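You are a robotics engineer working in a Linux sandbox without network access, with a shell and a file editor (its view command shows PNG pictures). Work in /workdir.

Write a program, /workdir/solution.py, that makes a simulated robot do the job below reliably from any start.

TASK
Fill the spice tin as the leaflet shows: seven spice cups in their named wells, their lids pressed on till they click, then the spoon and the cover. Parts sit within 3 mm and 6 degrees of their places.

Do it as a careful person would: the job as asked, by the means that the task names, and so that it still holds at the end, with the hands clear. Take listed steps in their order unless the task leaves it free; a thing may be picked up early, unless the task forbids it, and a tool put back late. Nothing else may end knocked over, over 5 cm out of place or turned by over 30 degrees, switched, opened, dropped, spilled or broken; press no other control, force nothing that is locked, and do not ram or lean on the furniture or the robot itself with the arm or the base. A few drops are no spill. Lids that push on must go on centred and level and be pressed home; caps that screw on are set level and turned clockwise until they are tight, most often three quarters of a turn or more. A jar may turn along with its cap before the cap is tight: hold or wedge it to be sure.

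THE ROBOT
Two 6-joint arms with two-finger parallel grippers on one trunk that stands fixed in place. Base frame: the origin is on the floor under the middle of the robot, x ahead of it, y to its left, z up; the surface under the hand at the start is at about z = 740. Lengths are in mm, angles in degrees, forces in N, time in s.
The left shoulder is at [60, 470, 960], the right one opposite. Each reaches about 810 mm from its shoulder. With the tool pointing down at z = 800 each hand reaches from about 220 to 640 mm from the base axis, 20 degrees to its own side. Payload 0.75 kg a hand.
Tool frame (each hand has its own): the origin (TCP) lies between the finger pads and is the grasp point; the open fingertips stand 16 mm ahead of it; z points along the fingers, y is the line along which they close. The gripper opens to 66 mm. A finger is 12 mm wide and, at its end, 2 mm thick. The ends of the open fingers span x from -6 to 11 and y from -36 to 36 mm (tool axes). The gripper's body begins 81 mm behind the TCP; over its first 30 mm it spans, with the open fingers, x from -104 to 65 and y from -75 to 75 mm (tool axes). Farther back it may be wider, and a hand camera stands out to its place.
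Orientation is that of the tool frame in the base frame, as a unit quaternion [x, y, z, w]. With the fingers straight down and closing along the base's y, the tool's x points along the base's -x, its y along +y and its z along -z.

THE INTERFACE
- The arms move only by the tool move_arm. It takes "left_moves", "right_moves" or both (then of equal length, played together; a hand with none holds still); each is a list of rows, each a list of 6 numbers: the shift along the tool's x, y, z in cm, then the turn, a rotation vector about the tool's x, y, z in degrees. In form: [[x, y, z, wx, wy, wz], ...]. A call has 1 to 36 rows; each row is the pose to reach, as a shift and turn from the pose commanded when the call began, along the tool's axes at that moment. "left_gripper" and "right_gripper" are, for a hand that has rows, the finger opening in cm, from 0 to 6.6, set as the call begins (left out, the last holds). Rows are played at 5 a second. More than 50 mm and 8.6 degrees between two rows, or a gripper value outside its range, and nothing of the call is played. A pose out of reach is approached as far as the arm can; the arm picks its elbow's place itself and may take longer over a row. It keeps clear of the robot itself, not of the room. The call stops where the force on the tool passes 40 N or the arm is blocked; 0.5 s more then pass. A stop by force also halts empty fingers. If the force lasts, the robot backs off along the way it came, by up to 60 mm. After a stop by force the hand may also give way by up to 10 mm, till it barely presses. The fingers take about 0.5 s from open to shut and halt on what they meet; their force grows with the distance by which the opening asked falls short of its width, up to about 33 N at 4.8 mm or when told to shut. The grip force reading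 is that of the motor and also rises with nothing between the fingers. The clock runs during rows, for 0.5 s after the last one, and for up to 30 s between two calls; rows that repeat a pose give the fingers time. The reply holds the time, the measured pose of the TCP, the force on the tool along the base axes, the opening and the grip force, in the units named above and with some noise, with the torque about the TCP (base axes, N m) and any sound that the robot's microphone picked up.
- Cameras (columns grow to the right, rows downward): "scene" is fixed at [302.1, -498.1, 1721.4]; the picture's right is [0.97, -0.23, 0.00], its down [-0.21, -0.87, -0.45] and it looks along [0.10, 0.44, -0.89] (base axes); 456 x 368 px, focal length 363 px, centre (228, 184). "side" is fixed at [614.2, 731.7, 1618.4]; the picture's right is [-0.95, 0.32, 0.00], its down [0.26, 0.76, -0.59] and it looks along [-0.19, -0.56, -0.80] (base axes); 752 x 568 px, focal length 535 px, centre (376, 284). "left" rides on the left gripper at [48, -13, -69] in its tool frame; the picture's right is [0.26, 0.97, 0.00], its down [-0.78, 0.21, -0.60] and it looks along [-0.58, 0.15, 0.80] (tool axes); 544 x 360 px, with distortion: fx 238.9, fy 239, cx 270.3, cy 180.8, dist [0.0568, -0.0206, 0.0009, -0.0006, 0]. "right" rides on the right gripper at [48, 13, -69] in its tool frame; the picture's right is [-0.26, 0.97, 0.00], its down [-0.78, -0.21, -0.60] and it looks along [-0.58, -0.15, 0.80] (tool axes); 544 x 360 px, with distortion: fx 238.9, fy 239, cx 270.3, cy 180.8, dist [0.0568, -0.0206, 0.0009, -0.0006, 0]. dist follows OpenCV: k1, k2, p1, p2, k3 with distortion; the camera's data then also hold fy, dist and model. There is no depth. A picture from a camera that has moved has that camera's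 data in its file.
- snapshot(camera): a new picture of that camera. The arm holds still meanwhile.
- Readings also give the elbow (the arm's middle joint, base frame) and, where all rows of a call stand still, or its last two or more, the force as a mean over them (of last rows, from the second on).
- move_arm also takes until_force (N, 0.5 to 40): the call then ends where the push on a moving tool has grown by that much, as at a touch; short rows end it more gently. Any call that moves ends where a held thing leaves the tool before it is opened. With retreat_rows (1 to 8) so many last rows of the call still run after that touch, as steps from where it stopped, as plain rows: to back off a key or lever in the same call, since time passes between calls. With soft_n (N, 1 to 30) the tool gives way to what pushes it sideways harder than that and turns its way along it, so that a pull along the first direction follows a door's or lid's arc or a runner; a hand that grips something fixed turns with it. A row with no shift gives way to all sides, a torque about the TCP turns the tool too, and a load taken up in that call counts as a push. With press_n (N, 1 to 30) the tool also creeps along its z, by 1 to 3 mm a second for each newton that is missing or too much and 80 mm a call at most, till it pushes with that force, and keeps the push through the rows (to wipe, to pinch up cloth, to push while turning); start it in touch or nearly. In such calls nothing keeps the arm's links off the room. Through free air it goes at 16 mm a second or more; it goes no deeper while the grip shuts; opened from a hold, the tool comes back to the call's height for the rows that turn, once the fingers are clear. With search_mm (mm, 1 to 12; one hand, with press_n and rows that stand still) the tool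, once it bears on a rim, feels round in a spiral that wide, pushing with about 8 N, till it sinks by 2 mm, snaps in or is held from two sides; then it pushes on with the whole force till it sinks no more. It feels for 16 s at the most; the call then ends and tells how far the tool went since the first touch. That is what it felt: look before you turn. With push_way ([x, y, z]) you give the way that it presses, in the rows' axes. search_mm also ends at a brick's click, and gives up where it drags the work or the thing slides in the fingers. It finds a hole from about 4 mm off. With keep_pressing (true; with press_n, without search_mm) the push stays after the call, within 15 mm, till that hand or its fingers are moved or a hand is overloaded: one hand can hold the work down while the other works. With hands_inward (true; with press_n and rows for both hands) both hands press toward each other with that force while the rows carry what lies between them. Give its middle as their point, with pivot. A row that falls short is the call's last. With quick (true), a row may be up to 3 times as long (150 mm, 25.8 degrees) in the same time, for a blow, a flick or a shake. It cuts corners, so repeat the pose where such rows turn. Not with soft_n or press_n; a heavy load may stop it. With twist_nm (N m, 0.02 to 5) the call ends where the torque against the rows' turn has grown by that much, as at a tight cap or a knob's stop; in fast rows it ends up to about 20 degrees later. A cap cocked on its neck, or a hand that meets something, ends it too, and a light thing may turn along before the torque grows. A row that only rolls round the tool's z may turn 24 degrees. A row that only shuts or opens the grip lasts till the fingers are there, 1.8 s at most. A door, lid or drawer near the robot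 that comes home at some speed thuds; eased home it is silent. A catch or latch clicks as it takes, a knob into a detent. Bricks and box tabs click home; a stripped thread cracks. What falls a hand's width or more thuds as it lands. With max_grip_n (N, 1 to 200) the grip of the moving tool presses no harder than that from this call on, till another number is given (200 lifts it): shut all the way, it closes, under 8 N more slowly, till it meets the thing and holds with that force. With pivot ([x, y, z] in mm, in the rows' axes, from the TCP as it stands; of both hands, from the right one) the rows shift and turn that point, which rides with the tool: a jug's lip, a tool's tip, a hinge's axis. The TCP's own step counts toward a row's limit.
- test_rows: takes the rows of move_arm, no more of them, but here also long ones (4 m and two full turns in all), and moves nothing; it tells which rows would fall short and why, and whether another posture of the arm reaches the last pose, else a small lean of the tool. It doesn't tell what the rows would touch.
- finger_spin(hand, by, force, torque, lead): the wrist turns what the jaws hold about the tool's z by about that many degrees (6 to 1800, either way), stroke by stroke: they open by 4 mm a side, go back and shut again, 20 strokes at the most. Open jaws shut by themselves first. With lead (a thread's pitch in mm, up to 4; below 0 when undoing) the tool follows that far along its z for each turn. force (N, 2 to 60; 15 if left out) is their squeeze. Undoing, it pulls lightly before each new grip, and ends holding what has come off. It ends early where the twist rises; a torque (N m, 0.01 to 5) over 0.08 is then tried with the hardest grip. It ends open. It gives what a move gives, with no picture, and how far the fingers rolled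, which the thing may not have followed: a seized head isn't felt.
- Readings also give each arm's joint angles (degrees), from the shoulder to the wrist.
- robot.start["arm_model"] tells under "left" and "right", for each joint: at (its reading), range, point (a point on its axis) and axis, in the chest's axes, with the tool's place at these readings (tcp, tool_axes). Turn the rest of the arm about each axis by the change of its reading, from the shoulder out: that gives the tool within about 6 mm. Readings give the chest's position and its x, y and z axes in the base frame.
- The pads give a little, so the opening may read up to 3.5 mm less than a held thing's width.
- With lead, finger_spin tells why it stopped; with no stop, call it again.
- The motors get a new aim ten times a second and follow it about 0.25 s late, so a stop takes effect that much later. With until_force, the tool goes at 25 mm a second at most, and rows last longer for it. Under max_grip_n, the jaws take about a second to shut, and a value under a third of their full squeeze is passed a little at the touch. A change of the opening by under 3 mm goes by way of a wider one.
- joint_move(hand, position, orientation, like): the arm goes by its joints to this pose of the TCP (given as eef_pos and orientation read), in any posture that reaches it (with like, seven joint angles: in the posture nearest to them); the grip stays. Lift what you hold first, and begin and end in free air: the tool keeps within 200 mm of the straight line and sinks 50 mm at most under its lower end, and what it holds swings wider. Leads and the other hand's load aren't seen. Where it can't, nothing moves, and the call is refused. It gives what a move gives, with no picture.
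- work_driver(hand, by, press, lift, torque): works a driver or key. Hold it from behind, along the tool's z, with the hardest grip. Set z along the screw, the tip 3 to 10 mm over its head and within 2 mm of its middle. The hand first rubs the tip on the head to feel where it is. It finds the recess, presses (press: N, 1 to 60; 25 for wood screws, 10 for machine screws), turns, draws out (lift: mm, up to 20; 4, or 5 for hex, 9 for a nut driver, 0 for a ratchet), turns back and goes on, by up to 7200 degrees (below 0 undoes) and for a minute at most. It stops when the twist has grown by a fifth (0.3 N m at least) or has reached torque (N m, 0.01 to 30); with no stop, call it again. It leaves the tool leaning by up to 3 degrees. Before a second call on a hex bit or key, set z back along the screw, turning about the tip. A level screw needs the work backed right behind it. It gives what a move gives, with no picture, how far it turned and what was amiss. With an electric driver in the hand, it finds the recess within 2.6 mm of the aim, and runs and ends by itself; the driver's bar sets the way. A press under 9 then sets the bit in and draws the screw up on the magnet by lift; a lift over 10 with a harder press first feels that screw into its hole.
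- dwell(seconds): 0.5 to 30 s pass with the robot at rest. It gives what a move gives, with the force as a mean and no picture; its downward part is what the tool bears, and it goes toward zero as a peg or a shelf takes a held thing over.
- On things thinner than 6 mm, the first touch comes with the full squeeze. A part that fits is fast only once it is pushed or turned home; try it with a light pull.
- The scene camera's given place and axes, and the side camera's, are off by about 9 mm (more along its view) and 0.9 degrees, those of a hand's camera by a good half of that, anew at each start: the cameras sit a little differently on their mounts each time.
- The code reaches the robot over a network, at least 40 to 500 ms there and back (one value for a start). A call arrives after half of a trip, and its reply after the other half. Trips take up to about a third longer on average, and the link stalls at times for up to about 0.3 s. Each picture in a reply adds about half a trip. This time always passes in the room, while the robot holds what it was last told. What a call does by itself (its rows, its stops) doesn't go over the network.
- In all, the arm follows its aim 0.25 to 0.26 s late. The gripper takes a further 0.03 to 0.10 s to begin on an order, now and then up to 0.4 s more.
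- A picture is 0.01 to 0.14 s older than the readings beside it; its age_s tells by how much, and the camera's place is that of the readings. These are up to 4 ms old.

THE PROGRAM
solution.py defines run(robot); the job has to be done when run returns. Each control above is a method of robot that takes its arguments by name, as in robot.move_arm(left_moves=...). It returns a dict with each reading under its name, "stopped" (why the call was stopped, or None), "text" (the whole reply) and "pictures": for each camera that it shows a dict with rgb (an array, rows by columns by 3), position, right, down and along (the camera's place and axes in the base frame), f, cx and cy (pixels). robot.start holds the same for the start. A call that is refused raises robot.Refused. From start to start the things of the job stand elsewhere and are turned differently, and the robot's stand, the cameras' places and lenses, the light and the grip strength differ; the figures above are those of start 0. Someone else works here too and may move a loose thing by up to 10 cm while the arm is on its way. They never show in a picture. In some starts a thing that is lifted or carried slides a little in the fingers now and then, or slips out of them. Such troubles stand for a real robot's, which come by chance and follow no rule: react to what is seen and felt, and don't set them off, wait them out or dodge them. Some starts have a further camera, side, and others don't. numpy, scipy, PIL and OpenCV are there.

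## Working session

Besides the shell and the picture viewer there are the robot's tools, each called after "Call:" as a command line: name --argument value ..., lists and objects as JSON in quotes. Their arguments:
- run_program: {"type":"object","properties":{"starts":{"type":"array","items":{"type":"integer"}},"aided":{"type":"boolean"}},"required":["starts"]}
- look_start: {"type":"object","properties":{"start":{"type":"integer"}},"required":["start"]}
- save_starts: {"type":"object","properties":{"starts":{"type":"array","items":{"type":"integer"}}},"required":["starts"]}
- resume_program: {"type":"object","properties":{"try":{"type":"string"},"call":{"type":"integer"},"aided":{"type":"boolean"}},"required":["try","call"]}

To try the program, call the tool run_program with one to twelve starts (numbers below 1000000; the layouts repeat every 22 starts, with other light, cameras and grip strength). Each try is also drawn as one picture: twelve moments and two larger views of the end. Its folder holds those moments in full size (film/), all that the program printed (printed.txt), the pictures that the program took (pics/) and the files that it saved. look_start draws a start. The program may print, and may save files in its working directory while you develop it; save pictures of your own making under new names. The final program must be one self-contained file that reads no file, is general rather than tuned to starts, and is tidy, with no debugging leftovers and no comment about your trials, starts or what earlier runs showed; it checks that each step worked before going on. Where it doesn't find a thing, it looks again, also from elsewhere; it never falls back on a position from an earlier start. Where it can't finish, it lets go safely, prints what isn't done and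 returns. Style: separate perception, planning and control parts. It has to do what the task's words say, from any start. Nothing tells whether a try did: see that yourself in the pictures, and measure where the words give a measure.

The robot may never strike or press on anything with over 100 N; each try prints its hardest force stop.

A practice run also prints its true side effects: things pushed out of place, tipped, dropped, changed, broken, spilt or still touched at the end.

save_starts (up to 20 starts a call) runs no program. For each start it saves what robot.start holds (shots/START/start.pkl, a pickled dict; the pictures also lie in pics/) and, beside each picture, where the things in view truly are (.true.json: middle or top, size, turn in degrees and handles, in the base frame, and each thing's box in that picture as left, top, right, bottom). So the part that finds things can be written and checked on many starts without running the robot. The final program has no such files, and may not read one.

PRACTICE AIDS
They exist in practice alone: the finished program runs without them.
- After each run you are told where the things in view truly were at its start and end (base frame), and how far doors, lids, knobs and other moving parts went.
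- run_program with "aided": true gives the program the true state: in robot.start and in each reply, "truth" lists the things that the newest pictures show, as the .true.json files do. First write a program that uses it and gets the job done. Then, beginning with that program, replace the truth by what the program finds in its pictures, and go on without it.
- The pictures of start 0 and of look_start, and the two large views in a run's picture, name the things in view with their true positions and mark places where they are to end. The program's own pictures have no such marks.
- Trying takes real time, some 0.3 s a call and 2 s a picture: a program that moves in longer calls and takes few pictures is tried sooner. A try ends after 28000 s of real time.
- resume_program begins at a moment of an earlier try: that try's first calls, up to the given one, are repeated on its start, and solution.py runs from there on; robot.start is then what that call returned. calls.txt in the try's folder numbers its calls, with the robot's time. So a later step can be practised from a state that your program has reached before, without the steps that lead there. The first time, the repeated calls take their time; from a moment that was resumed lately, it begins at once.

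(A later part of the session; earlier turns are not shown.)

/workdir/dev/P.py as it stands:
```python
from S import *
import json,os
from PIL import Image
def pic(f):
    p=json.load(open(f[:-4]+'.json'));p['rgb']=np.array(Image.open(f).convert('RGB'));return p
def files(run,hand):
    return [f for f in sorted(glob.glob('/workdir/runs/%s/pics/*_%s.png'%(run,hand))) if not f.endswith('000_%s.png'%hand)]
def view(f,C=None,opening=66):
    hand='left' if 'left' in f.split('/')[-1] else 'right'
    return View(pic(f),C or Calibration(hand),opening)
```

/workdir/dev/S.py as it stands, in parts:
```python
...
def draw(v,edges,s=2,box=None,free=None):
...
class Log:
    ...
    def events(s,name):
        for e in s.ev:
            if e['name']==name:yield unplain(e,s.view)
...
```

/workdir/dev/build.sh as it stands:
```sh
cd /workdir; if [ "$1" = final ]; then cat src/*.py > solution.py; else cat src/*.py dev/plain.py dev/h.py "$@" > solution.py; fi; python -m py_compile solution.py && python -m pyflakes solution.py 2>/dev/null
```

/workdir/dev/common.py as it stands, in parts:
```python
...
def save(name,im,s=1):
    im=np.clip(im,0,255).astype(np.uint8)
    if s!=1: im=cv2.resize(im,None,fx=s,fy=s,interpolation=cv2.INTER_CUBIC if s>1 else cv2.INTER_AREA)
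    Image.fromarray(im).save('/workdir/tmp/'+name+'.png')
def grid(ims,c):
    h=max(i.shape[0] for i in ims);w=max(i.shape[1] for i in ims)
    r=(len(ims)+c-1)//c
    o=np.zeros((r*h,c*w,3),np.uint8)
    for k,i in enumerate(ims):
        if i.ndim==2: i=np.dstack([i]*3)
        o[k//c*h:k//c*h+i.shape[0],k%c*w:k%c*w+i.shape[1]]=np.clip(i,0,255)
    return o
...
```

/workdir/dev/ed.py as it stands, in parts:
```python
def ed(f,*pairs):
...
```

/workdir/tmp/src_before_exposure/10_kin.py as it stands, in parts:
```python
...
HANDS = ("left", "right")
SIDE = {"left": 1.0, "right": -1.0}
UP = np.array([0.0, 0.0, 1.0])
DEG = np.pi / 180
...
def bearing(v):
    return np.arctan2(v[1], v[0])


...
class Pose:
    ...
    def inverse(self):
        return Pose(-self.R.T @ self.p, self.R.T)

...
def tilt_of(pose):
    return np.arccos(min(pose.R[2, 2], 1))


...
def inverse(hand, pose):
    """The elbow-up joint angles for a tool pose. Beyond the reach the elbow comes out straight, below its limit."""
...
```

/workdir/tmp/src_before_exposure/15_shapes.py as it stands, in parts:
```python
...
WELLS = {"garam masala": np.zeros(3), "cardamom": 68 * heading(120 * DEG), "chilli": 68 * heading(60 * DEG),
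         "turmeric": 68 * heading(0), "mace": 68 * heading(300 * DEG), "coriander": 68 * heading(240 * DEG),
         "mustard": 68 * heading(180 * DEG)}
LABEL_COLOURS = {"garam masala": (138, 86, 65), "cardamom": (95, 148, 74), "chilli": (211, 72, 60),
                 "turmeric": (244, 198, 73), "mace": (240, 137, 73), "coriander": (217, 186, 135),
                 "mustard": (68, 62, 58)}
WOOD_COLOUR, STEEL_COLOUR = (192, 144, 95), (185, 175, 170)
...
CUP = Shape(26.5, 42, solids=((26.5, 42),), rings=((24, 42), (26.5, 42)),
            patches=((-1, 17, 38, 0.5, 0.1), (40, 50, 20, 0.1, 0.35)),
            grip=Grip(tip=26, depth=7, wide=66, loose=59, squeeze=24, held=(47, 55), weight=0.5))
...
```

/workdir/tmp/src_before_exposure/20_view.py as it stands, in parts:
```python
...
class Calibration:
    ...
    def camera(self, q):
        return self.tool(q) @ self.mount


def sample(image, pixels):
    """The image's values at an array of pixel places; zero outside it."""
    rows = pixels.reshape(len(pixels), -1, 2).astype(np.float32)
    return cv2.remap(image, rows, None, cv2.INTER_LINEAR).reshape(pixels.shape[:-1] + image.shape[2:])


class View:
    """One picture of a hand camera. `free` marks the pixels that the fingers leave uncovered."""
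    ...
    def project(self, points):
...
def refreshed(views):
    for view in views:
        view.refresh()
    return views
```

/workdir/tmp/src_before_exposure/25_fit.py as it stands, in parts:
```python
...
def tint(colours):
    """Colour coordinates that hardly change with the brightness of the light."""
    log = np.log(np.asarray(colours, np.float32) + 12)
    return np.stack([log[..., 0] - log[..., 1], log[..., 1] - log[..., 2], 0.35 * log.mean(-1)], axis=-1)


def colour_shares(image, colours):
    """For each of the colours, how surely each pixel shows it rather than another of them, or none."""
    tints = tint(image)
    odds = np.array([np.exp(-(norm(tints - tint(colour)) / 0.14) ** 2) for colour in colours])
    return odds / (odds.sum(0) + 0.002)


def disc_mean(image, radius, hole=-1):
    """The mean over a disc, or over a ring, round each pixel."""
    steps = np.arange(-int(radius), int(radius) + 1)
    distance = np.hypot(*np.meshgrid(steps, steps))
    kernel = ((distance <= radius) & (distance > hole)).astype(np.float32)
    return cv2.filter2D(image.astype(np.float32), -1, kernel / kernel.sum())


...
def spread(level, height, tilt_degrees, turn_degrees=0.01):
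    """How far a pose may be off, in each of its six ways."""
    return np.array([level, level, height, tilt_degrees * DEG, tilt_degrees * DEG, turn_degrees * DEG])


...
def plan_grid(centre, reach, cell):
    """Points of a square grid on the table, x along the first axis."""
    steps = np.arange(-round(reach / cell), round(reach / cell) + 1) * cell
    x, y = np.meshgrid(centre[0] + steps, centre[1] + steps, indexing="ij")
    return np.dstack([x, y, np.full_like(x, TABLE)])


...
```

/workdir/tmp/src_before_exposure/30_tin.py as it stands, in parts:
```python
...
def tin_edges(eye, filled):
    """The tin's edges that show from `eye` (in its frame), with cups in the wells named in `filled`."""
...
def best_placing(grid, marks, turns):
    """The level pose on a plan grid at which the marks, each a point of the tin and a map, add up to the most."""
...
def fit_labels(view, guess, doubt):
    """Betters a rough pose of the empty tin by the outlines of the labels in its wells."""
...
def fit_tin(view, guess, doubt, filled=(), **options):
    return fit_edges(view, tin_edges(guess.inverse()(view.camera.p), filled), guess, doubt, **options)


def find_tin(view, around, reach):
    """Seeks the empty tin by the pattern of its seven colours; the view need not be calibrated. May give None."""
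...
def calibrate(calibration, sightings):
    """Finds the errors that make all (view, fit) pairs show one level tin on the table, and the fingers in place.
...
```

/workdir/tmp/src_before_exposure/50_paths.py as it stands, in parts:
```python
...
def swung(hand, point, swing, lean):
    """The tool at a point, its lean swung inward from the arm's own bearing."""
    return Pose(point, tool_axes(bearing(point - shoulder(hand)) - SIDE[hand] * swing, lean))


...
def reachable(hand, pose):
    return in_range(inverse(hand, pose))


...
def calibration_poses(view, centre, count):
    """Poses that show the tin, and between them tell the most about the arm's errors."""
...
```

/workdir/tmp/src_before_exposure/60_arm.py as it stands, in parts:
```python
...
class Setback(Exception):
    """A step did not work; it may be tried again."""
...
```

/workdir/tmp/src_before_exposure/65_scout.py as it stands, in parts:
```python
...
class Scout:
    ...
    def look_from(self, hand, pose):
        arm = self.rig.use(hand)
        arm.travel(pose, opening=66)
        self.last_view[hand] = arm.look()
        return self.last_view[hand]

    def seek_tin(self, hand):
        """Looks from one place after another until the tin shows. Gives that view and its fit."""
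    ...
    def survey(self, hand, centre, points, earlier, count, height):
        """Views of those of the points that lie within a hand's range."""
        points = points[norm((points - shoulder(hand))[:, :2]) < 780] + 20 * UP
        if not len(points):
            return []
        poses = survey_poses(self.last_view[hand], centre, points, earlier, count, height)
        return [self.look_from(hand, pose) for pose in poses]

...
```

```bash
cd /workdir/dev; cat > t35.py <<'E'
from P import *
rows=[]
for d in glob.glob('/workdir/shots/*'):
    for h in HANDS:
        v=view(d+'/pics/000_%s.png'%h);im=v.image;t=tint(cv2.GaussianBlur(im,(0,0),1.5));m=(t[...,0]<-.15)&(abs(t[...,1])<.3)&(v.free>0)&(im[...,1]>50)
        tt=np.median(t[m],0);g=im.mean(-1);me=cv2.erode(m.astype(np.uint8),np.ones((9,9)))>0
        noise=np.median(abs(g-cv2.GaussianBlur(g,(0,0),1))[me])
        a=cv2.GaussianBlur(g,(0,0),.5);b=cv2.GaussianBlur(g,(0,0),2);ga=np.hypot(*np.gradient(a));gb=np.hypot(*np.gradient(b));k=(gb>np.percentile(gb,98))
        sharp=np.median(cv2.dilate(ga,np.ones((3,3)))[k]/gb[k])
        rows.append((d.split('/')[-1]+h[0],tt[0],tt[1],noise,sharp,np.median(im.min(-1)[v.free>0])))
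for k,n in enumerate(('r/g','g/b','noise','sharp','expo'),1):
    rows.sort(key=lambda r:r[k]);f=lambda R:' '.join('%s:%.2f'%(r[0],r[k]) for r in R);print(n,f(rows[:6]),'|| %.2f ||'%rows[160][k],f(rows[-6:]))
E
python t35.py
python - <<'E'
from ed import ed
ed('20','''        self.refresh()

    def refresh''','''        self.refresh()
        self.exposure = np.median(self.image.min(-1)[self.free > 0]) / 112

    def exposed(self, colours):
        """How colours come out in this picture; in too bright a one they bleach."""
        return np.minimum(np.multiply(colours, self.exposure), 255)

    def refresh''')
ed('30','''    pixels, shares = view.project(grid + UP * 10), colour_shares(view.image, [*LABEL_COLOURS.values(), WOOD_COLOUR])
''','''    pixels = view.project(grid + UP * 10)
    shares = colour_shares(view.image, view.exposed([*LABEL_COLOURS.values(), WOOD_COLOUR]))
''')
ed('65',('    def seek_tin','    def survey(self'),'''    def seek_tin(self, hand):
        """Looks from one place after another. Yields each view that shows the tin, and its fit."""
        for y, x in itertools.product((60, -40, 160), (450, 380, 520)):
            pose = swung(hand, np.array([x, y + SIDE[hand] * 110, 1010.0]), 15 * DEG, 35 * DEG)
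            if reachable(hand, pose):
                view = self.look_from(hand, pose)
                fit = find_tin(view, [x + 70, y], 280)
                if fit:
                    yield view, fit

    def calibrate_arm(self, hand):
        """Calibrates an arm by views of the tin. Gives the tin's pose and those views."""
        for count, (view, fit) in zip((7, 8, 10), self.seek_tin(hand)):
            views = [view] + [self.look_from(hand, pose) for pose in calibration_poses(view, fit.pose.p, count)]
            fits = [fit] + [find_tin(v, fit.pose.p, 150) for v in views[1:]]
            tin, agreeing = calibrate(view.calibration, [pair for pair in zip(views, fits) if pair[1]])
            if agreeing >= 6:
                return tin, refreshed(views)
        raise Setback("the %s camera does not show the tin plainly" % hand)

''')
E
cat ed.py; cd ..; sh dev/build.sh; sed -n '/def seek_tin/,/def survey_side/p' src/65_scout.py | tail -14
```

```text
r/g 1117l:-0.35 31r:-0.34 38l:-0.33 1109r:-0.33 1026l:-0.32 1058l:-0.32 || -0.25 || 1004l:-0.20 23r:-0.20 1006l:-0.20 1068r:-0.19 1068l:-0.18 1094l:-0.17
g/b 36l:-0.07 1050r:-0.06 1058r:-0.06 29r:-0.06 25l:-0.05 1012l:-0.05 || 0.01 || 27r:0.08 1032l:0.08 1009l:0.08 1022r:0.09 1068l:0.09 1103l:0.10
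noise 1119l:0.32 1059l:0.33 1l:0.34 1038l:0.34 1104r:0.34 24l:0.34 || 0.63 || 8l:1.17 1098l:1.17 1072r:1.18 38l:1.18 31r:1.21 1074l:1.21
sharp 1023l:2.00 9r:2.00 1034r:2.02 1070l:2.03 8l:2.04 1029r:2.05 || 2.59 || 1109l:3.20 1107l:3.20 1017r:3.20 1111l:3.21 27r:3.23 1062r:3.26
expo 1008r:68.00 1056l:74.00 1001l:75.00 1035r:75.00 1067l:75.00 1088l:76.00 || 99.00 || 1097r:129.00 1103r:130.00 1087l:130.00 1051r:139.00 1007r:147.00 4r:177.00
def ed(f,*pairs):
    import glob
    p=glob.glob('/workdir/src/'+f+'*')[0];s=open(p).read()
    for a,b in zip(pairs[::2],pairs[1::2]):
        if isinstance(a,tuple):
            i=s.index(a[0]);j=s.index(a[1],i+len(a[0])) if a[1] else len(s);s=s[:i]+b+s[j:]
        else:
            assert s.count(a)==1,(s.count(a),a);s=s.replace(a,b)
    open(p,'w').write(s)
            tin, agreeing = calibrate(view.calibration, [pair for pair in zip(views, fits) if pair[1]])
            if agreeing >= 6:
                return tin, refreshed(views)
        raise Setback("the %s camera does not show the tin plainly" % hand)

    def survey(self, hand, centre, points, earlier, count, height):
        """Views of those of the points that lie within a hand's range."""
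        points = points[norm((points - shoulder(hand))[:, :2]) < 780] + 20 * UP
        if not len(points):
            return []
        poses = survey_poses(self.last_view[hand], centre, points, earlier, count, height)
        return [self.look_from(hand, pose) for pose in poses]

    def survey_side(self, hand, centre, earlier, height):
```

Call:
run_program --starts '[159,1007,1008,1056,1068,1117,1023,1074]' --aided true

```text
start 159: the program ran to its end; ended at 678 s after 219 calls; force stops 0; side effects: none; picture: runs/032_start159/film.png
truly, at the start (base frame, mm): spice tin middle [571.0, 12.0, 760.0], turned -178.0 degrees; garam masala cup middle [707.0, 450.0, 761.0], turned -18.0 degrees; turmeric cup middle [397.0, 486.0, 761.0], turned 107.0 degrees; chilli cup middle [397.0, 115.0, 761.0], turned 178.0 degrees; cardamom cup middle [617.0, 447.0, 761.0], turned 27.0 degrees; mustard cup middle [416.0, 275.0, 761.0], turned 8.0 degrees; coriander cup middle [309.0, 230.0, 761.0], turned -151.0 degrees; mace cup middle [503.0, 380.0, 761.0], turned -48.0 degrees; spice spoon middle [433.0, -193.0, 774.0], turned -92.0 degrees; tin cover middle [604.0, -308.0, 787.0], turned -88.0 degrees; cup lid middle [406.0, 372.0, 751.0], turned 59.0 degrees; cup lid middle [380.0, 2.0, 751.0], turned 81.0 degrees; cup lid middle [355.0, -89.0, 751.0], turned -15.0 degrees; cup lid middle [315.0, -187.0, 751.0], turned -23.0 degrees; cup lid middle [324.0, -470.0, 751.0], turned 124.0 degrees; cup lid middle [367.0, -362.0, 751.0], turned -141.0 degrees
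truly, at the end (base frame, mm): spice tin middle [571.0, 12.0, 760.0], turned -178.0 degrees; garam masala cup middle [707.0, 450.0, 761.0], turned -18.0 degrees; turmeric cup middle [397.0, 486.0, 761.0], turned 107.0 degrees; chilli cup middle [397.0, 115.0, 761.0], turned 178.0 degrees; cardamom cup middle [617.0, 447.0, 761.0], turned 27.0 degrees; mustard cup middle [416.0, 275.0, 761.0], turned 8.0 degrees; coriander cup middle [309.0, 230.0, 761.0], turned -151.0 degrees; mace cup middle [503.0, 380.0, 761.0], turned -48.0 degrees; spice spoon middle [433.0, -193.0, 774.0], turned -92.0 degrees; tin cover middle [604.0, -308.0, 787.0], turned -88.0 degrees; cup lid middle [406.0, 372.0, 751.0], turned 59.0 degrees; cup lid middle [380.0, 2.0, 751.0], turned 81.0 degrees; cup lid middle [355.0, -89.0, 751.0], turned -15.0 degrees; cup lid middle [315.0, -187.0, 751.0], turned -23.0 degrees; cup lid middle [324.0, -470.0, 751.0], turned 124.0 degrees; cup lid middle [367.0, -362.0, 751.0], turned -141.0 degrees
Giving up: not found: chilli, mace.
Not done: the garam masala cup is not in its well; the cardamom cup is not in its well; the chilli cup is not in its well; the turmeric cup is not in its well; the mace cup is not in its well; the coriander cup is not in its well; the mustard cup is not in its well; the garam masala cup has no lid on; the cardamom cup has no lid on; the chilli cup has no lid on; the turmeric cup has no lid on; the mace cup has no lid on; the coriander cup has no lid on; the mustard cup has no lid on; the spoon is not in its socket; the cover is not on

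start 1007: the program ran to its end; ended at 565 s after 218 calls; force stops 0; side effects: none; picture: runs/032_start1007/film.png
truly, at the start (base frame, mm): spice tin middle [487.0, 106.0, 760.0], turned -93.0 degrees; garam masala cup middle [318.0, 589.0, 761.0], turned 86.0 degrees; turmeric cup middle [467.0, 582.0, 761.0], turned -36.0 degrees; chilli cup middle [314.0, 330.0, 761.0], turned 179.0 degrees; cardamom cup middle [754.0, 480.0, 761.0], turned -53.0 degrees; mustard cup middle [610.0, 282.0, 761.0], turned 51.0 degrees; coriander cup middle [706.0, 361.0, 761.0], turned -69.0 degrees; mace cup middle [415.0, 444.0, 761.0], turned -142.0 degrees; spice spoon middle [446.0, -63.0, 774.0], turned -116.0 degrees; tin cover middle [554.0, -249.0, 787.0], turned -91.0 degrees; cup lid middle [317.0, 191.0, 751.0], turned -103.0 degrees; cup lid middle [299.0, 96.0, 751.0], turned 26.0 degrees; cup lid middle [361.0, -308.0, 751.0], turned -162.0 degrees; cup lid middle [340.0, -79.0, 751.0], turned 37.0 degrees; cup lid middle [331.0, -212.0, 751.0], turned -87.0 degrees; cup lid middle [309.0, -397.0, 751.0], turned -126.0 degrees
truly, at the end (base frame, mm): spice tin middle [487.0, 106.0, 760.0], turned -93.0 degrees; garam masala cup middle [318.0, 589.0, 761.0], turned 86.0 degrees; turmeric cup middle [467.0, 582.0, 761.0], turned -36.0 degrees; chilli cup middle [314.0, 330.0, 761.0], turned 179.0 degrees; cardamom cup middle [754.0, 480.0, 761.0], turned -53.0 degrees; mustard cup middle [610.0, 282.0, 761.0], turned 51.0 degrees; coriander cup middle [706.0, 361.0, 761.0], turned -69.0 degrees; mace cup middle [415.0, 444.0, 761.0], turned -142.0 degrees; spice spoon middle [446.0, -63.0, 774.0], turned -116.0 degrees;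 tin cover middle [554.0, -249.0, 787.0], turned -91.0 degrees; cup lid middle [317.0, 191.0, 751.0], turned -103.0 degrees; cup lid middle [299.0, 96.0, 751.0], turned 26.0 degrees; cup lid middle [361.0, -308.0, 751.0], turned -162.0 degrees; cup lid middle [340.0, -79.0, 751.0], turned 37.0 degrees; cup lid middle [331.0, -212.0, 751.0], turned -87.0 degrees; cup lid middle [309.0, -397.0, 751.0], turned -126.0 degrees
Setback: the left camera does not show the tin plainly.
Giving up: not found: turmeric.
Not done: the garam masala cup is not in its well; the cardamom cup is not in its well; the chilli cup is not in its well; the turmeric cup is not in its well; the mace cup is not in its well; the coriander cup is not in its well; the mustard cup is not in its well; the garam masala cup has no lid on; the cardamom cup has no lid on; the chilli cup has no lid on; the turmeric cup has no lid on; the mace cup has no lid on; the coriander cup has no lid on; the mustard cup has no lid on; the spoon is not in its socket; the cover is not on

start 1008: the program ran to its end; ended at 840 s after 478 calls; force stops 0; side effects: none; picture: runs/032_start1008/film.png
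truly, at the start (base frame, mm): spice tin middle [577.0, 48.0, 760.0], turned -94.0 degrees; garam masala cup middle [443.0, 341.0, 761.0], turned 2.0 degrees; turmeric cup middle [609.0, 442.0, 761.0], turned -149.0 degrees; chilli cup middle [403.0, 158.0, 761.0], turned 78.0 degrees; cardamom cup middle [340.0, 247.0, 761.0], turned 171.0 degrees; mustard cup middle [355.0, 424.0, 761.0], turned -7.0 degrees; coriander cup middle [437.0, 427.0, 761.0], turned -73.0 degrees; mace cup middle [517.0, 408.0, 761.0], turned 10.0 degrees; spice spoon middle [419.0, -116.0, 774.0], turned -85.0 degrees; tin cover middle [538.0, -280.0, 787.0], turned -97.0 degrees; cup lid middle [323.0, 138.0, 751.0], turned 91.0 degrees; cup lid middle [373.0, 36.0, 751.0], turned -129.0 degrees; cup lid middle [342.0, -70.0, 751.0], turned -7.0 degrees; cup lid middle [343.0, -154.0, 751.0], turned 18.0 degrees; cup lid middle [360.0, -230.0, 751.0], turned -90.0 degrees; cup lid middle [354.0, -329.0, 751.0], turned 78.0 degrees
truly, at the end (base frame, mm): spice tin middle [561.0, 41.0, 760.0], turned -95.0 degrees; garam masala cup middle [562.0, 41.0, 765.0], turned 22.0 degrees; turmeric cup middle [556.0, -26.0, 765.0], turned -142.0 degrees; chilli cup middle [618.0, 2.0, 765.0], turned 50.0 degrees; cardamom cup middle [623.0, 70.0, 765.0], turned -111.0 degrees; mustard cup middle [567.0, 108.0, 765.0], turned -10.0 degrees; coriander cup middle [505.0, 80.0, 765.0], turned -29.0 degrees; mace cup middle [501.0, 13.0, 765.0], turned -4.0 degrees; spice spoon middle [472.0, 49.0, 786.0], turned -96.0 degrees; tin cover middle [561.0, 42.0, 801.0], turned -109.0 degrees; cup lid middle [562.0, 41.0, 793.0], turned 143.0 degrees; cup lid middle [505.0, 80.0, 793.0], turned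 -98.0 degrees; cup lid middle [567.0, 108.0, 793.0], turned 22.0 degrees; cup lid middle [623.0, 70.0, 793.0], turned 47.0 degrees; cup lid middle [618.0, 2.0, 793.0], turned -106.0 degrees; cup lid middle [501.0, 13.0, 793.0], turned 41.0 degrees
Setback: the move stopped: stopped in row 11 (left hand): the held thing left the tool; the commanded pose is now the measured one.
Setback: the move stopped: stopped in row 8 (right hand): the held thing left the tool; the commanded pose is now the measured one.
The tin is filled and covered.

start 1056: the program ran to its end; ended at 667 s after 421 calls; force stops 0; side effects: none; picture: runs/032_start1056/film.png
truly, at the start (base frame, mm): spice tin middle [560.0, 84.0, 760.0], turned -90.0 degrees; garam masala cup middle [573.0, 494.0, 761.0], turned 113.0 degrees; turmeric cup middle [476.0, 548.0, 761.0], turned -6.0 degrees; chilli cup middle [351.0, 309.0, 761.0], turned 8.0 degrees; cardamom cup middle [755.0, 382.0, 761.0], turned -100.0 degrees; mustard cup middle [422.0, 469.0, 761.0], turned -3.0 degrees; coriander cup middle [608.0, 280.0, 761.0], turned -20.0 degrees; mace cup middle [513.0, 387.0, 761.0], turned 93.0 degrees; spice spoon middle [438.0, -70.0, 774.0], turned -90.0 degrees; tin cover middle [550.0, -210.0, 787.0], turned -90.0 degrees; cup lid middle [354.0, 202.0, 751.0], turned 163.0 degrees; cup lid middle [331.0, 451.0, 751.0], turned -104.0 degrees; cup lid middle [363.0, 28.0, 751.0], turned -63.0 degrees; cup lid middle [365.0, -68.0, 751.0], turned -81.0 degrees; cup lid middle [351.0, -223.0, 751.0], turned -105.0 degrees; cup lid middle [304.0, -373.0, 751.0], turned 114.0 degrees
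truly, at the end (base frame, mm): spice tin middle [560.0, 84.0, 760.0], turned -90.0 degrees; garam masala cup middle [560.0, 83.0, 765.0], turned 102.0 degrees; turmeric cup middle [560.0, 16.0, 765.0], turned -4.0 degrees; chilli cup middle [620.0, 49.0, 765.0], turned 36.0 degrees; cardamom cup middle [619.0, 117.0, 765.0], turned -143.0 degrees; mustard cup middle [561.0, 151.0, 765.0], turned -17.0 degrees; coriander cup middle [502.0, 117.0, 765.0], turned -51.0 degrees; mace cup middle [502.0, 50.0, 765.0], turned 116.0 degrees; spice spoon middle [471.0, 84.0, 786.0], turned -90.0 degrees; tin cover middle [561.0, 83.0, 801.0], turned -107.0 degrees; cup lid middle [619.0, 117.0, 793.0], turned -139.0 degrees; cup lid middle [620.0, 49.0, 793.0], turned -78.0 degrees; cup lid middle [561.0, 151.0, 793.0], turned -28.0 degrees; cup lid middle [560.0, 83.0, 793.0], turned -58.0 degrees; cup lid middle [502.0, 117.0, 793.0], turned -140.0 degrees; cup lid middle [560.0, 16.0, 793.0], turned 65.0 degrees
The tin is filled and covered.

start 1068: the program ran to its end; ended at 646 s after 398 calls; force stops 0; side effects: none; picture: runs/032_start1068/film.png
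truly, at the start (base frame, mm): spice tin middle [501.0, 100.0, 760.0], turned -87.0 degrees; garam masala cup middle [461.0, 375.0, 761.0], turned 134.0 degrees; turmeric cup middle [651.0, 377.0, 761.0], turned -8.0 degrees; chilli cup middle [380.0, 366.0, 761.0], turned -3.0 degrees; cardamom cup middle [554.0, 516.0, 761.0], turned -50.0 degrees; mustard cup middle [296.0, 532.0, 761.0], turned 46.0 degrees; coriander cup middle [590.0, 286.0, 761.0], turned -71.0 degrees; mace cup middle [327.0, 210.0, 761.0], turned 35.0 degrees; spice spoon middle [389.0, -86.0, 774.0], turned -86.0 degrees; tin cover middle [547.0, -192.0, 787.0], turned 178.0 degrees; cup lid middle [281.0, 361.0, 751.0], turned 169.0 degrees; cup lid middle [313.0, 60.0, 751.0], turned -74.0 degrees; cup lid middle [297.0, -84.0, 751.0], turned -130.0 degrees; cup lid middle [307.0, -384.0, 751.0], turned 139.0 degrees; cup lid middle [360.0, -193.0, 751.0], turned 177.0 degrees; cup lid middle [318.0, -277.0, 751.0], turned 98.0 degrees
truly, at the end (base frame, mm): spice tin middle [502.0, 100.0, 760.0], turned -87.0 degrees; garam masala cup middle [502.0, 99.0, 765.0], turned -168.0 degrees; turmeric cup middle [506.0, 32.0, 765.0], turned -73.0 degrees; chilli cup middle [563.0, 68.0, 765.0], turned 31.0 degrees; cardamom cup middle [558.0, 136.0, 765.0], turned -86.0 degrees; mustard cup middle [499.0, 167.0, 765.0], turned 48.0 degrees; coriander cup middle [440.0, 131.0, 765.0], turned -98.0 degrees; mace cup middle [445.0, 62.0, 765.0], turned 57.0 degrees; spice spoon middle [413.0, 95.0, 786.0], turned -87.0 degrees; tin cover middle [503.0, 99.0, 801.0], turned 180.0 degrees; cup lid middle [563.0, 68.0, 793.0], turned -123.0 degrees; cup lid middle [499.0, 167.0, 793.0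], turned -39.0 degrees; cup lid middle [558.0, 136.0, 793.0], turned -95.0 degrees; cup lid middle [440.0, 131.0, 793.0], turned 124.0 degrees; cup lid middle [502.0, 99.0, 793.0], turned 159.0 degrees; cup lid middle [506.0, 32.0, 793.0], turned 57.0 degrees
The tin is filled and covered.

start 1117: the program ran to its end; ended at 747 s after 411 calls; force stops 0; side effects: none; picture: runs/032_start1117/film.png
truly, at the start (base frame, mm): spice tin middle [487.0, 106.0, 760.0], turned -93.0 degrees; garam masala cup middle [318.0, 589.0, 761.0], turned 86.0 degrees; turmeric cup middle [467.0, 582.0, 761.0], turned -36.0 degrees; chilli cup middle [314.0, 330.0, 761.0], turned 179.0 degrees; cardamom cup middle [754.0, 480.0, 761.0], turned -53.0 degrees; mustard cup middle [610.0, 282.0, 761.0], turned 51.0 degrees; coriander cup middle [706.0, 361.0, 761.0], turned -69.0 degrees; mace cup middle [415.0, 444.0, 761.0], turned -142.0 degrees; spice spoon middle [446.0, -63.0, 774.0], turned -116.0 degrees; tin cover middle [554.0, -249.0, 787.0], turned -91.0 degrees; cup lid middle [317.0, 191.0, 751.0], turned -103.0 degrees; cup lid middle [299.0, 96.0, 751.0], turned 26.0 degrees; cup lid middle [361.0, -308.0, 751.0], turned -162.0 degrees; cup lid middle [340.0, -79.0, 751.0], turned 37.0 degrees; cup lid middle [331.0, -212.0, 751.0], turned -87.0 degrees; cup lid middle [309.0, -397.0, 751.0], turned -126.0 degrees
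truly, at the end (base frame, mm): spice tin middle [489.0, 104.0, 760.0], turned -94.0 degrees; garam masala cup middle [488.0, 103.0, 765.0], turned 69.0 degrees; turmeric cup middle [484.0, 36.0, 765.0], turned -83.0 degrees; chilli cup middle [547.0, 66.0, 765.0], turned -132.0 degrees; cardamom cup middle [551.0, 134.0, 765.0], turned -119.0 degrees; mustard cup middle [493.0, 173.0, 765.0], turned 16.0 degrees; coriander cup middle [431.0, 141.0, 765.0], turned -130.0 degrees; mace cup middle [428.0, 73.0, 765.0], turned -161.0 degrees; spice spoon middle [400.0, 109.0, 786.0], turned -93.0 degrees; tin cover middle [488.0, 105.0, 801.0], turned -91.0 degrees; cup lid middle [493.0, 173.0, 793.0], turned -55.0 degrees; cup lid middle [551.0, 134.0, 793.0], turned 91.0 degrees; cup lid middle [484.0, 36.0, 793.0], turned 168.0 degrees; cup lid middle [547.0, 66.0, 793.0], turned 60.0 degrees; cup lid middle [431.0, 141.0, 793.0], turned -114.0 degrees; cup lid middle [488.0, 103.0, 793.0], turned -162.0 degrees
The tin is filled and covered.

start 1023: the program ran to its end; ended at 763 s after 397 calls; force stops 0; side effects: none; picture: runs/032_start1023/film.png
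truly, at the start (base frame, mm): spice tin middle [480.0, 159.0, 760.0], turned 91.0 degrees; garam masala cup middle [445.0, 575.0, 761.0], turned -109.0 degrees; turmeric cup middle [662.0, 514.0, 761.0], turned -116.0 degrees; chilli cup middle [392.0, 456.0, 761.0], turned -142.0 degrees; cardamom cup middle [553.0, 555.0, 761.0], turned 91.0 degrees; mustard cup middle [553.0, 331.0, 761.0], turned 88.0 degrees; coriander cup middle [384.0, 340.0, 761.0], turned 54.0 degrees; mace cup middle [295.0, 440.0, 761.0], turned -165.0 degrees; spice spoon middle [460.0, -15.0, 774.0], turned -112.0 degrees; tin cover middle [511.0, -187.0, 787.0], turned 95.0 degrees; cup lid middle [316.0, 222.0, 751.0], turned 87.0 degrees; cup lid middle [305.0, 138.0, 751.0], turned -82.0 degrees; cup lid middle [315.0, 57.0, 751.0], turned -76.0 degrees; cup lid middle [300.0, -25.0, 751.0], turned -84.0 degrees; cup lid middle [330.0, -142.0, 751.0], turned -93.0 degrees; cup lid middle [331.0, -252.0, 751.0], turned 26.0 degrees
truly, at the end (base frame, mm): spice tin middle [480.0, 159.0, 760.0], turned 91.0 degrees; garam masala cup middle [479.0, 159.0, 765.0], turned -132.0 degrees; turmeric cup middle [479.0, 227.0, 765.0], turned 173.0 degrees; chilli cup middle [421.0, 191.0, 765.0], turned -136.0 degrees; cardamom cup middle [422.0, 125.0, 765.0], turned 19.0 degrees; mustard cup middle [482.0, 91.0, 765.0], turned 7.0 degrees; coriander cup middle [540.0, 126.0, 765.0], turned 148.0 degrees; mace cup middle [539.0, 194.0, 765.0], turned -126.0 degrees; spice spoon middle [570.0, 160.0, 786.0], turned -88.0 degrees; tin cover middle [481.0, 160.0, 801.0], turned 96.0 degrees; cup lid middle [479.0, 159.0, 793.0], turned 149.0 degrees; cup lid middle [540.0, 126.0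, 793.0], turned -16.0 degrees; cup lid middle [539.0, 194.0, 793.0], turned -18.0 degrees; cup lid middle [421.0, 191.0, 793.0], turned -93.0 degrees; cup lid middle [479.0, 227.0, 793.0], turned -95.0 degrees; cup lid middle [422.0, 125.0, 793.0], turned -8.0 degrees
The tin is filled and covered.

start 1074: the program ran to its end; ended at 710 s after 436 calls; force stops 0; side effects: none; picture: runs/032_start1074/film.png
truly, at the start (base frame, mm): spice tin middle [577.0, 47.0, 760.0], turned -94.0 degrees; garam masala cup middle [444.0, 341.0, 761.0], turned 2.0 degrees; turmeric cup middle [609.0, 442.0, 761.0], turned -149.0 degrees; chilli cup middle [403.0, 158.0, 761.0], turned 78.0 degrees; cardamom cup middle [340.0, 247.0, 761.0], turned 171.0 degrees; mustard cup middle [355.0, 424.0, 761.0], turned -7.0 degrees; coriander cup middle [437.0, 427.0, 761.0], turned -73.0 degrees; mace cup middle [518.0, 408.0, 761.0], turned 10.0 degrees; spice spoon middle [419.0, -116.0, 774.0], turned -85.0 degrees; tin cover middle [538.0, -280.0, 787.0], turned -97.0 degrees; cup lid middle [323.0, 138.0, 751.0], turned 91.0 degrees; cup lid middle [373.0, 36.0, 751.0], turned -129.0 degrees; cup lid middle [342.0, -70.0, 751.0], turned -7.0 degrees; cup lid middle [343.0, -154.0, 751.0], turned 18.0 degrees; cup lid middle [360.0, -230.0, 751.0], turned -90.0 degrees; cup lid middle [354.0, -329.0, 751.0], turned 78.0 degrees
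truly, at the end (base frame, mm): spice tin middle [563.0, 36.0, 760.0], turned -97.0 degrees; garam masala cup middle [563.0, 35.0, 765.0], turned 45.0 degrees; turmeric cup middle [555.0, -30.0, 765.0], turned -143.0 degrees; chilli cup middle [617.0, -5.0, 765.0], turned 57.0 degrees; cardamom cup middle [625.0, 63.0, 765.0], turned -114.0 degrees; mustard cup middle [569.0, 104.0, 765.0], turned -10.0 degrees; coriander cup middle [509.0, 76.0, 765.0], turned -31.0 degrees; mace cup middle [501.0, 10.0, 765.0], turned -5.0 degrees; tin cover middle [563.0, 38.0, 801.0], turned -109.0 degrees; cup lid middle [563.0, 35.0, 793.0], turned 144.0 degrees; cup lid middle [509.0, 76.0, 793.0], turned -98.0 degrees; cup lid middle [569.0, 104.0, 793.0], turned 20.0 degrees; cup lid middle [625.0, 63.0, 793.0], turned 47.0 degrees; cup lid middle [617.0, -5.0, 793.0], turned -105.0 degrees; cup lid middle [555.0, -30.0, 793.0], turned 38.0 degrees; black salt cup middle [513.0, 240.0, 761.0], turned 0.0 degrees
The tin is filled and covered.
```

```bash
cd /workdir
tail -42 runs/032_start1074/trace.txt | cut -c1-150 | grep -E "BRING|socket|CHECK|lower|look"; echo; grep -E "CALIB|find_tin|!!" runs/032_start1007/trace.txt | cut -c1-110 | awk '{print $1,$3,$4,$(NF-1),$NF}' | paste - - - -; cd dev; cat > t36.py <<'E'
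from P import *
L=Log('032_start1074');e=list(L.events('socket_is_filled'))[-1]
f=sorted(glob.glob('/workdir/runs/032_start1074/film/*'));print([x.split('/')[-1] for x in f])
im=np.array(Image.open('/workdir/runs/032_start1074/film.png').convert('RGB'))[620:980,50:594]
L2=Log('032_start1007');E=list(L2.events('find_tin'));ims=[e2['args'][0].image for e2 in E if e2['args'][0].hand=='left'][:3]
save('a',grid([e['args'][0].image,L.view(len(L.pics)-1).image,im]+ims,3))
E
python t36.py
```

```text
 653  398    lower [ 419.6 -128.5  795.5] -> -0.90 [ 419.6 -128.3  794.6] F [-3.4 -1.7  2.7] w 37.8
 660  402    look v90 right [473.4  32.6 859.6] w 5.0 spice spoon [472.0, 46.0, 839.0] tilt 0
 668  408    lower [475.3  34.5 807.1] -> -0.10 [474.5  33.4 807. ] F [-3.1 -1.7  3.5] w 5.0
 673  412   CHECK spoon[475.3  39.9 752. ]
 673  413    look v91 right [475.1  33.1 873.4] w 66.0 spice spoon [474.0, 46.0, 786.0] tilt 0
 673  413    socket_is_filled v91 [564.6  29.9 740.3] -> True
 673  413  BRING cover[ 537.1 -286.2  740. ]
 677  415    look v92 right [ 536.  -294.6  911.1] w 66.0 tin cover [538.0, -280.0, 787.0] tilt 0
 679  417    look v93 right [ 534.4 -293.8  862.7] w 50.0 tin cover [538.0, -280.0, 787.0] tilt 0
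 684  421    lower [ 534.5 -293.9  827.7] -> -3.34 [ 534.4 -294.3  824.4] F [-0.6 -0.6  2.8] w 50.0
 692  425    look v94 right [558.7  26.1 914.6] w 25.4 tin cover [561.0, 41.0, 876.0] tilt 1
 699  430    lower [561.3  22.9 838.7] -> 1.46 [560.7  24.2 840.2] F [-4.8 -4.2  1.1] w 25.4
 704  434   CHECK cover[563.6  31.1 754. ]
 704  435    look v95 right [562.7  23.9 892.5] w 66.0 tin cover [563.0, 38.0, 801.0] tilt 0

0 CALIBRATE_ARM right CALIBRATE_ARM right	14 find_tin v0 t4.4 s0.60/0.90)	37 find_tin v1 t4.2 s0.59/0.81)	37 find_tin v2 t4.1 s0.57/0.83)
37 find_tin v3 t4.7 s0.60/0.91)	37 find_tin v4 t4.3 s0.55/0.93)	37 find_tin v5 t4.7 s0.54/0.90)	37 find_tin v6 t4.1 s0.61/0.91)
37 find_tin v7 t4.8 s0.58/0.85)	58 CALIBRATE_ARM left CALIBRATE_ARM left	65 find_tin v14 t5.1 s0.60/0.96)	91 find_tin v15 t4.1 s0.70/0.83)
91 find_tin v16 t4.7 s0.67/0.82)	91 find_tin v17 t1.8 s0.64/0.94)	91 find_tin v18 -> None	91 find_tin v19 t11.7 s0.46/0.90)
91 find_tin v20 -> None	91 find_tin v21 t4.3 s0.64/0.87)	98 find_tin v22 t0.4 s0.62/0.89)	129 find_tin v23 t2.0 s0.55/0.97)
129 find_tin v24 t0.2 s0.71/0.81)	129 find_tin v25 t0.4 s0.69/0.83)	129 find_tin v26 t0.1 s0.67/0.82)	129 find_tin v27 t2.7 s0.54/0.75)
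129 find_tin v28 t8.3 s0.46/0.93)	129 find_tin v29 -> None	129 find_tin v30 t0.4 s0.67/0.84)	138 find_tin v31 t2.9 s0.58/0.83)
170 find_tin v32 t0.2 s0.71/0.81)	170 find_tin v33 t0.4 s0.68/0.83)	170 find_tin v34 t0.2 s0.62/0.82)	170 find_tin v35 -> None
170 find_tin v36 -> None	170 find_tin v37 -> None	170 find_tin v38 t8.2 s0.45/0.94)	170 find_tin v39 t0.1 s0.66/0.83)
170 find_tin v40 -> None	170 find_tin v41 t0.2 s0.67/0.84)	170 !! calibrate_arm tin plainly')	175 CALIBRATE_ARM right CALIBRATE_ARM right
187 find_tin v42 t0.2 s0.62/0.91)	208 find_tin v43 t0.5 s0.57/0.81)	208 find_tin v44 t0.2 s0.62/0.89)	208 find_tin v45 t0.3 s0.57/0.80)
208 find_tin v46 t0.2 s0.46/0.91)	208 find_tin v47 t0.4 s0.56/0.94)	208 find_tin v48 -> None	208 find_tin v49 t0.3 s0.56/0.80)
228 CALIBRATE_ARM left CALIBRATE_ARM left	235 find_tin v56 t5.2 s0.52/0.98)	261 find_tin v57 t0.0 s0.71/0.81)	261 find_tin v58 t0.5 s0.69/0.83)
261 find_tin v59 -> None	261 find_tin v60 -> None	261 find_tin v61 -> None	261 find_tin v62 t0.1 s0.67/0.83)
261 find_tin v63 -> None	267 find_tin v64 t0.2 s0.64/0.89)	296 find_tin v65 t0.1 s0.62/0.97)	296 find_tin v66 t0.4 s0.71/0.81)
296 find_tin v67 t0.2 s0.64/0.83)	296 find_tin v68 t0.2 s0.67/0.83)	296 find_tin v69 -> None	296 find_tin v70 t7.8 s0.45/0.93)
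296 find_tin v71 -> None	296 find_tin v72 t0.3 s0.66/0.84)		
['00_0s.png', '01_27s.png', '02_55s.png', '03_90s.png', '04_147s.png', '05_193s.png', '06_243s.png', '07_300s.png', '08_372s.png', '09_485s.png', '10_600s.png', '11_710s.png']
```

View /workdir/tmp/a.png

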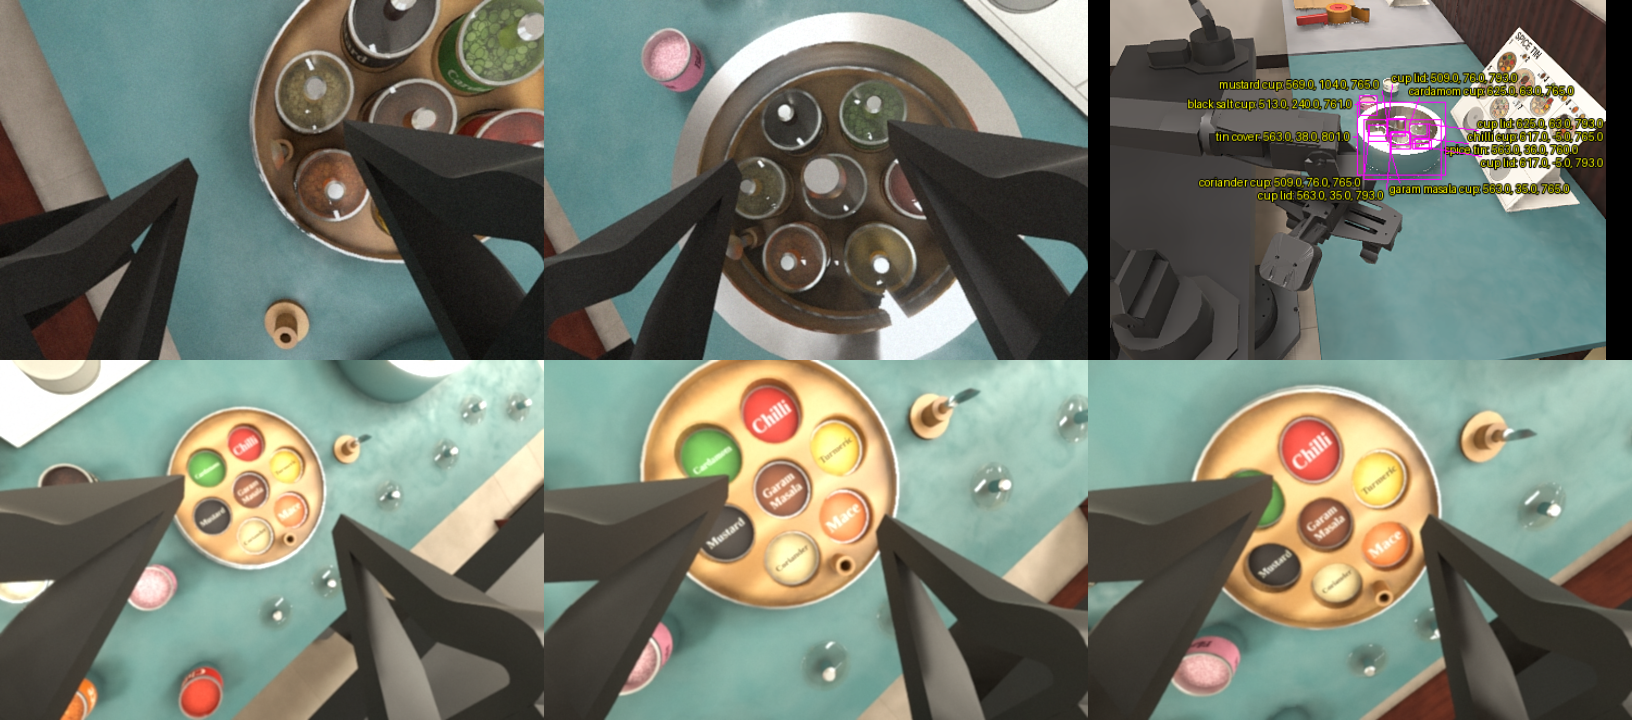

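```bash
cd /workdir/dev; cat > t37.py <<'E'
from P import *
L=Log('032_start1007');ims=[]
for i in (18,19,20,29,35,36,37,48):
    v=L.view(i);around=[487,106];reach=150
    cell, doubt = 3.0, spread(30, 20, 5, 10)
    g = plan_grid(around, reach + 70, cell)
    pixels, shares = v.project(g + UP * 10), colour_shares(v.image, v.exposed([*LABEL_COLOURS.values(), WOOD_COLOUR]))
    marks = [(well, disc_mean(sample((share - 0.25) * v.free, pixels), 24 / cell)) for well, share in zip(WELLS.values(), shares)]
    match, guess = best_placing(g, marks, np.arange(0, 360, 5) * DEG)
    p=fit_labels(v, fit_labels(v, guess, doubt), doubt);fit = fit_tin(v,p, doubt)
    print(i,'%.2f %.2f'%(v.exposure,match),guess.p,round(bearing(guess.R[:,0])/DEG),p.p,'%.1f'%(tilt_of(p)/DEG),'| %.2f %.2f'%(fit.support,fit.seen),fit.pose.p,'%.1f'%(tilt_of(fit.pose)/DEG))
    if i in(18,19,20,36):ims.append(draw(v,fit.pose(tin_edges(fit.pose.inverse()(v.camera.p),())),2,(fit.pose.p,150)))
save('a',grid(ims,2))
for e in L.events('take_stock'):pass
print([(t.name,t.foot[:2].round().tolist(),t.tint.astype(float).round(2).tolist()) for t in e['world'].things if t.shape is CUP])
E
python t37.py
```

```text
18 1.04 2.39 [493. 103. 740.] -95 [491.82 103.44 736.43] 7.0 | 0.54 0.77 [492.33 103.08 739.18] 3.3
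19 1.09 2.54 [493. 103. 740.] -95 [493.17 103.63 736.77] 11.6 | 0.50 0.84 [492.37 103.09 734.1 ] 8.1
20 1.10 1.59 [493. 103. 740.] -95 [493.38 102.99 739.86] 4.2 | 0.49 0.76 [491.71 101.28 738.42] 1.5
29 1.12 2.27 [490. 103. 740.] -95 [493.07 103.53 734.72] 4.8 | 0.41 0.72 [492.82 103.74 736.27] 3.4
35 1.30 2.49 [493. 103. 740.] -95 [497.34  99.24 730.49] 3.8 | 0.54 0.96 [494.1  102.12 737.97] 2.0
36 1.14 1.80 [493. 103. 740.] -95 [493.46 104.03 741.14] 6.2 | 0.55 0.74 [492.5  103.37 740.96] 2.1
37 1.04 2.36 [493. 103. 740.] -95 [491.88 103.89 736.01] 7.5 | 0.40 0.82 [491.98 104.56 737.79] 8.0
48 1.29 2.98 [493. 103. 740.] -95 [492.56 105.42 736.32] 9.9 | 0.37 0.92 [492.2  106.36 734.54] 6.7
[('garam masala', [325.0, 587.0], [0.39, 0.33, 1.7]), ('cardamom', [473.0, 578.0], [0.02, 0.57, 1.88]), ('mustard', [616.0, 277.0], [0.18, 0.12, 1.63]), ('coriander', [712.0, 357.0], [0.14, 0.5, 1.86]), ('poppy seed', [564.0, 375.0], [0.0, 0.0, 1.96]), ('mace', [421.0, 442.0], [0.38, 0.5, 1.81]), ('black salt', [469.0, 286.0], [0.06, 0.02, 1.94]), ('chilli', [320.0, 327.0], [0.89, 0.27, 1.7])]
```

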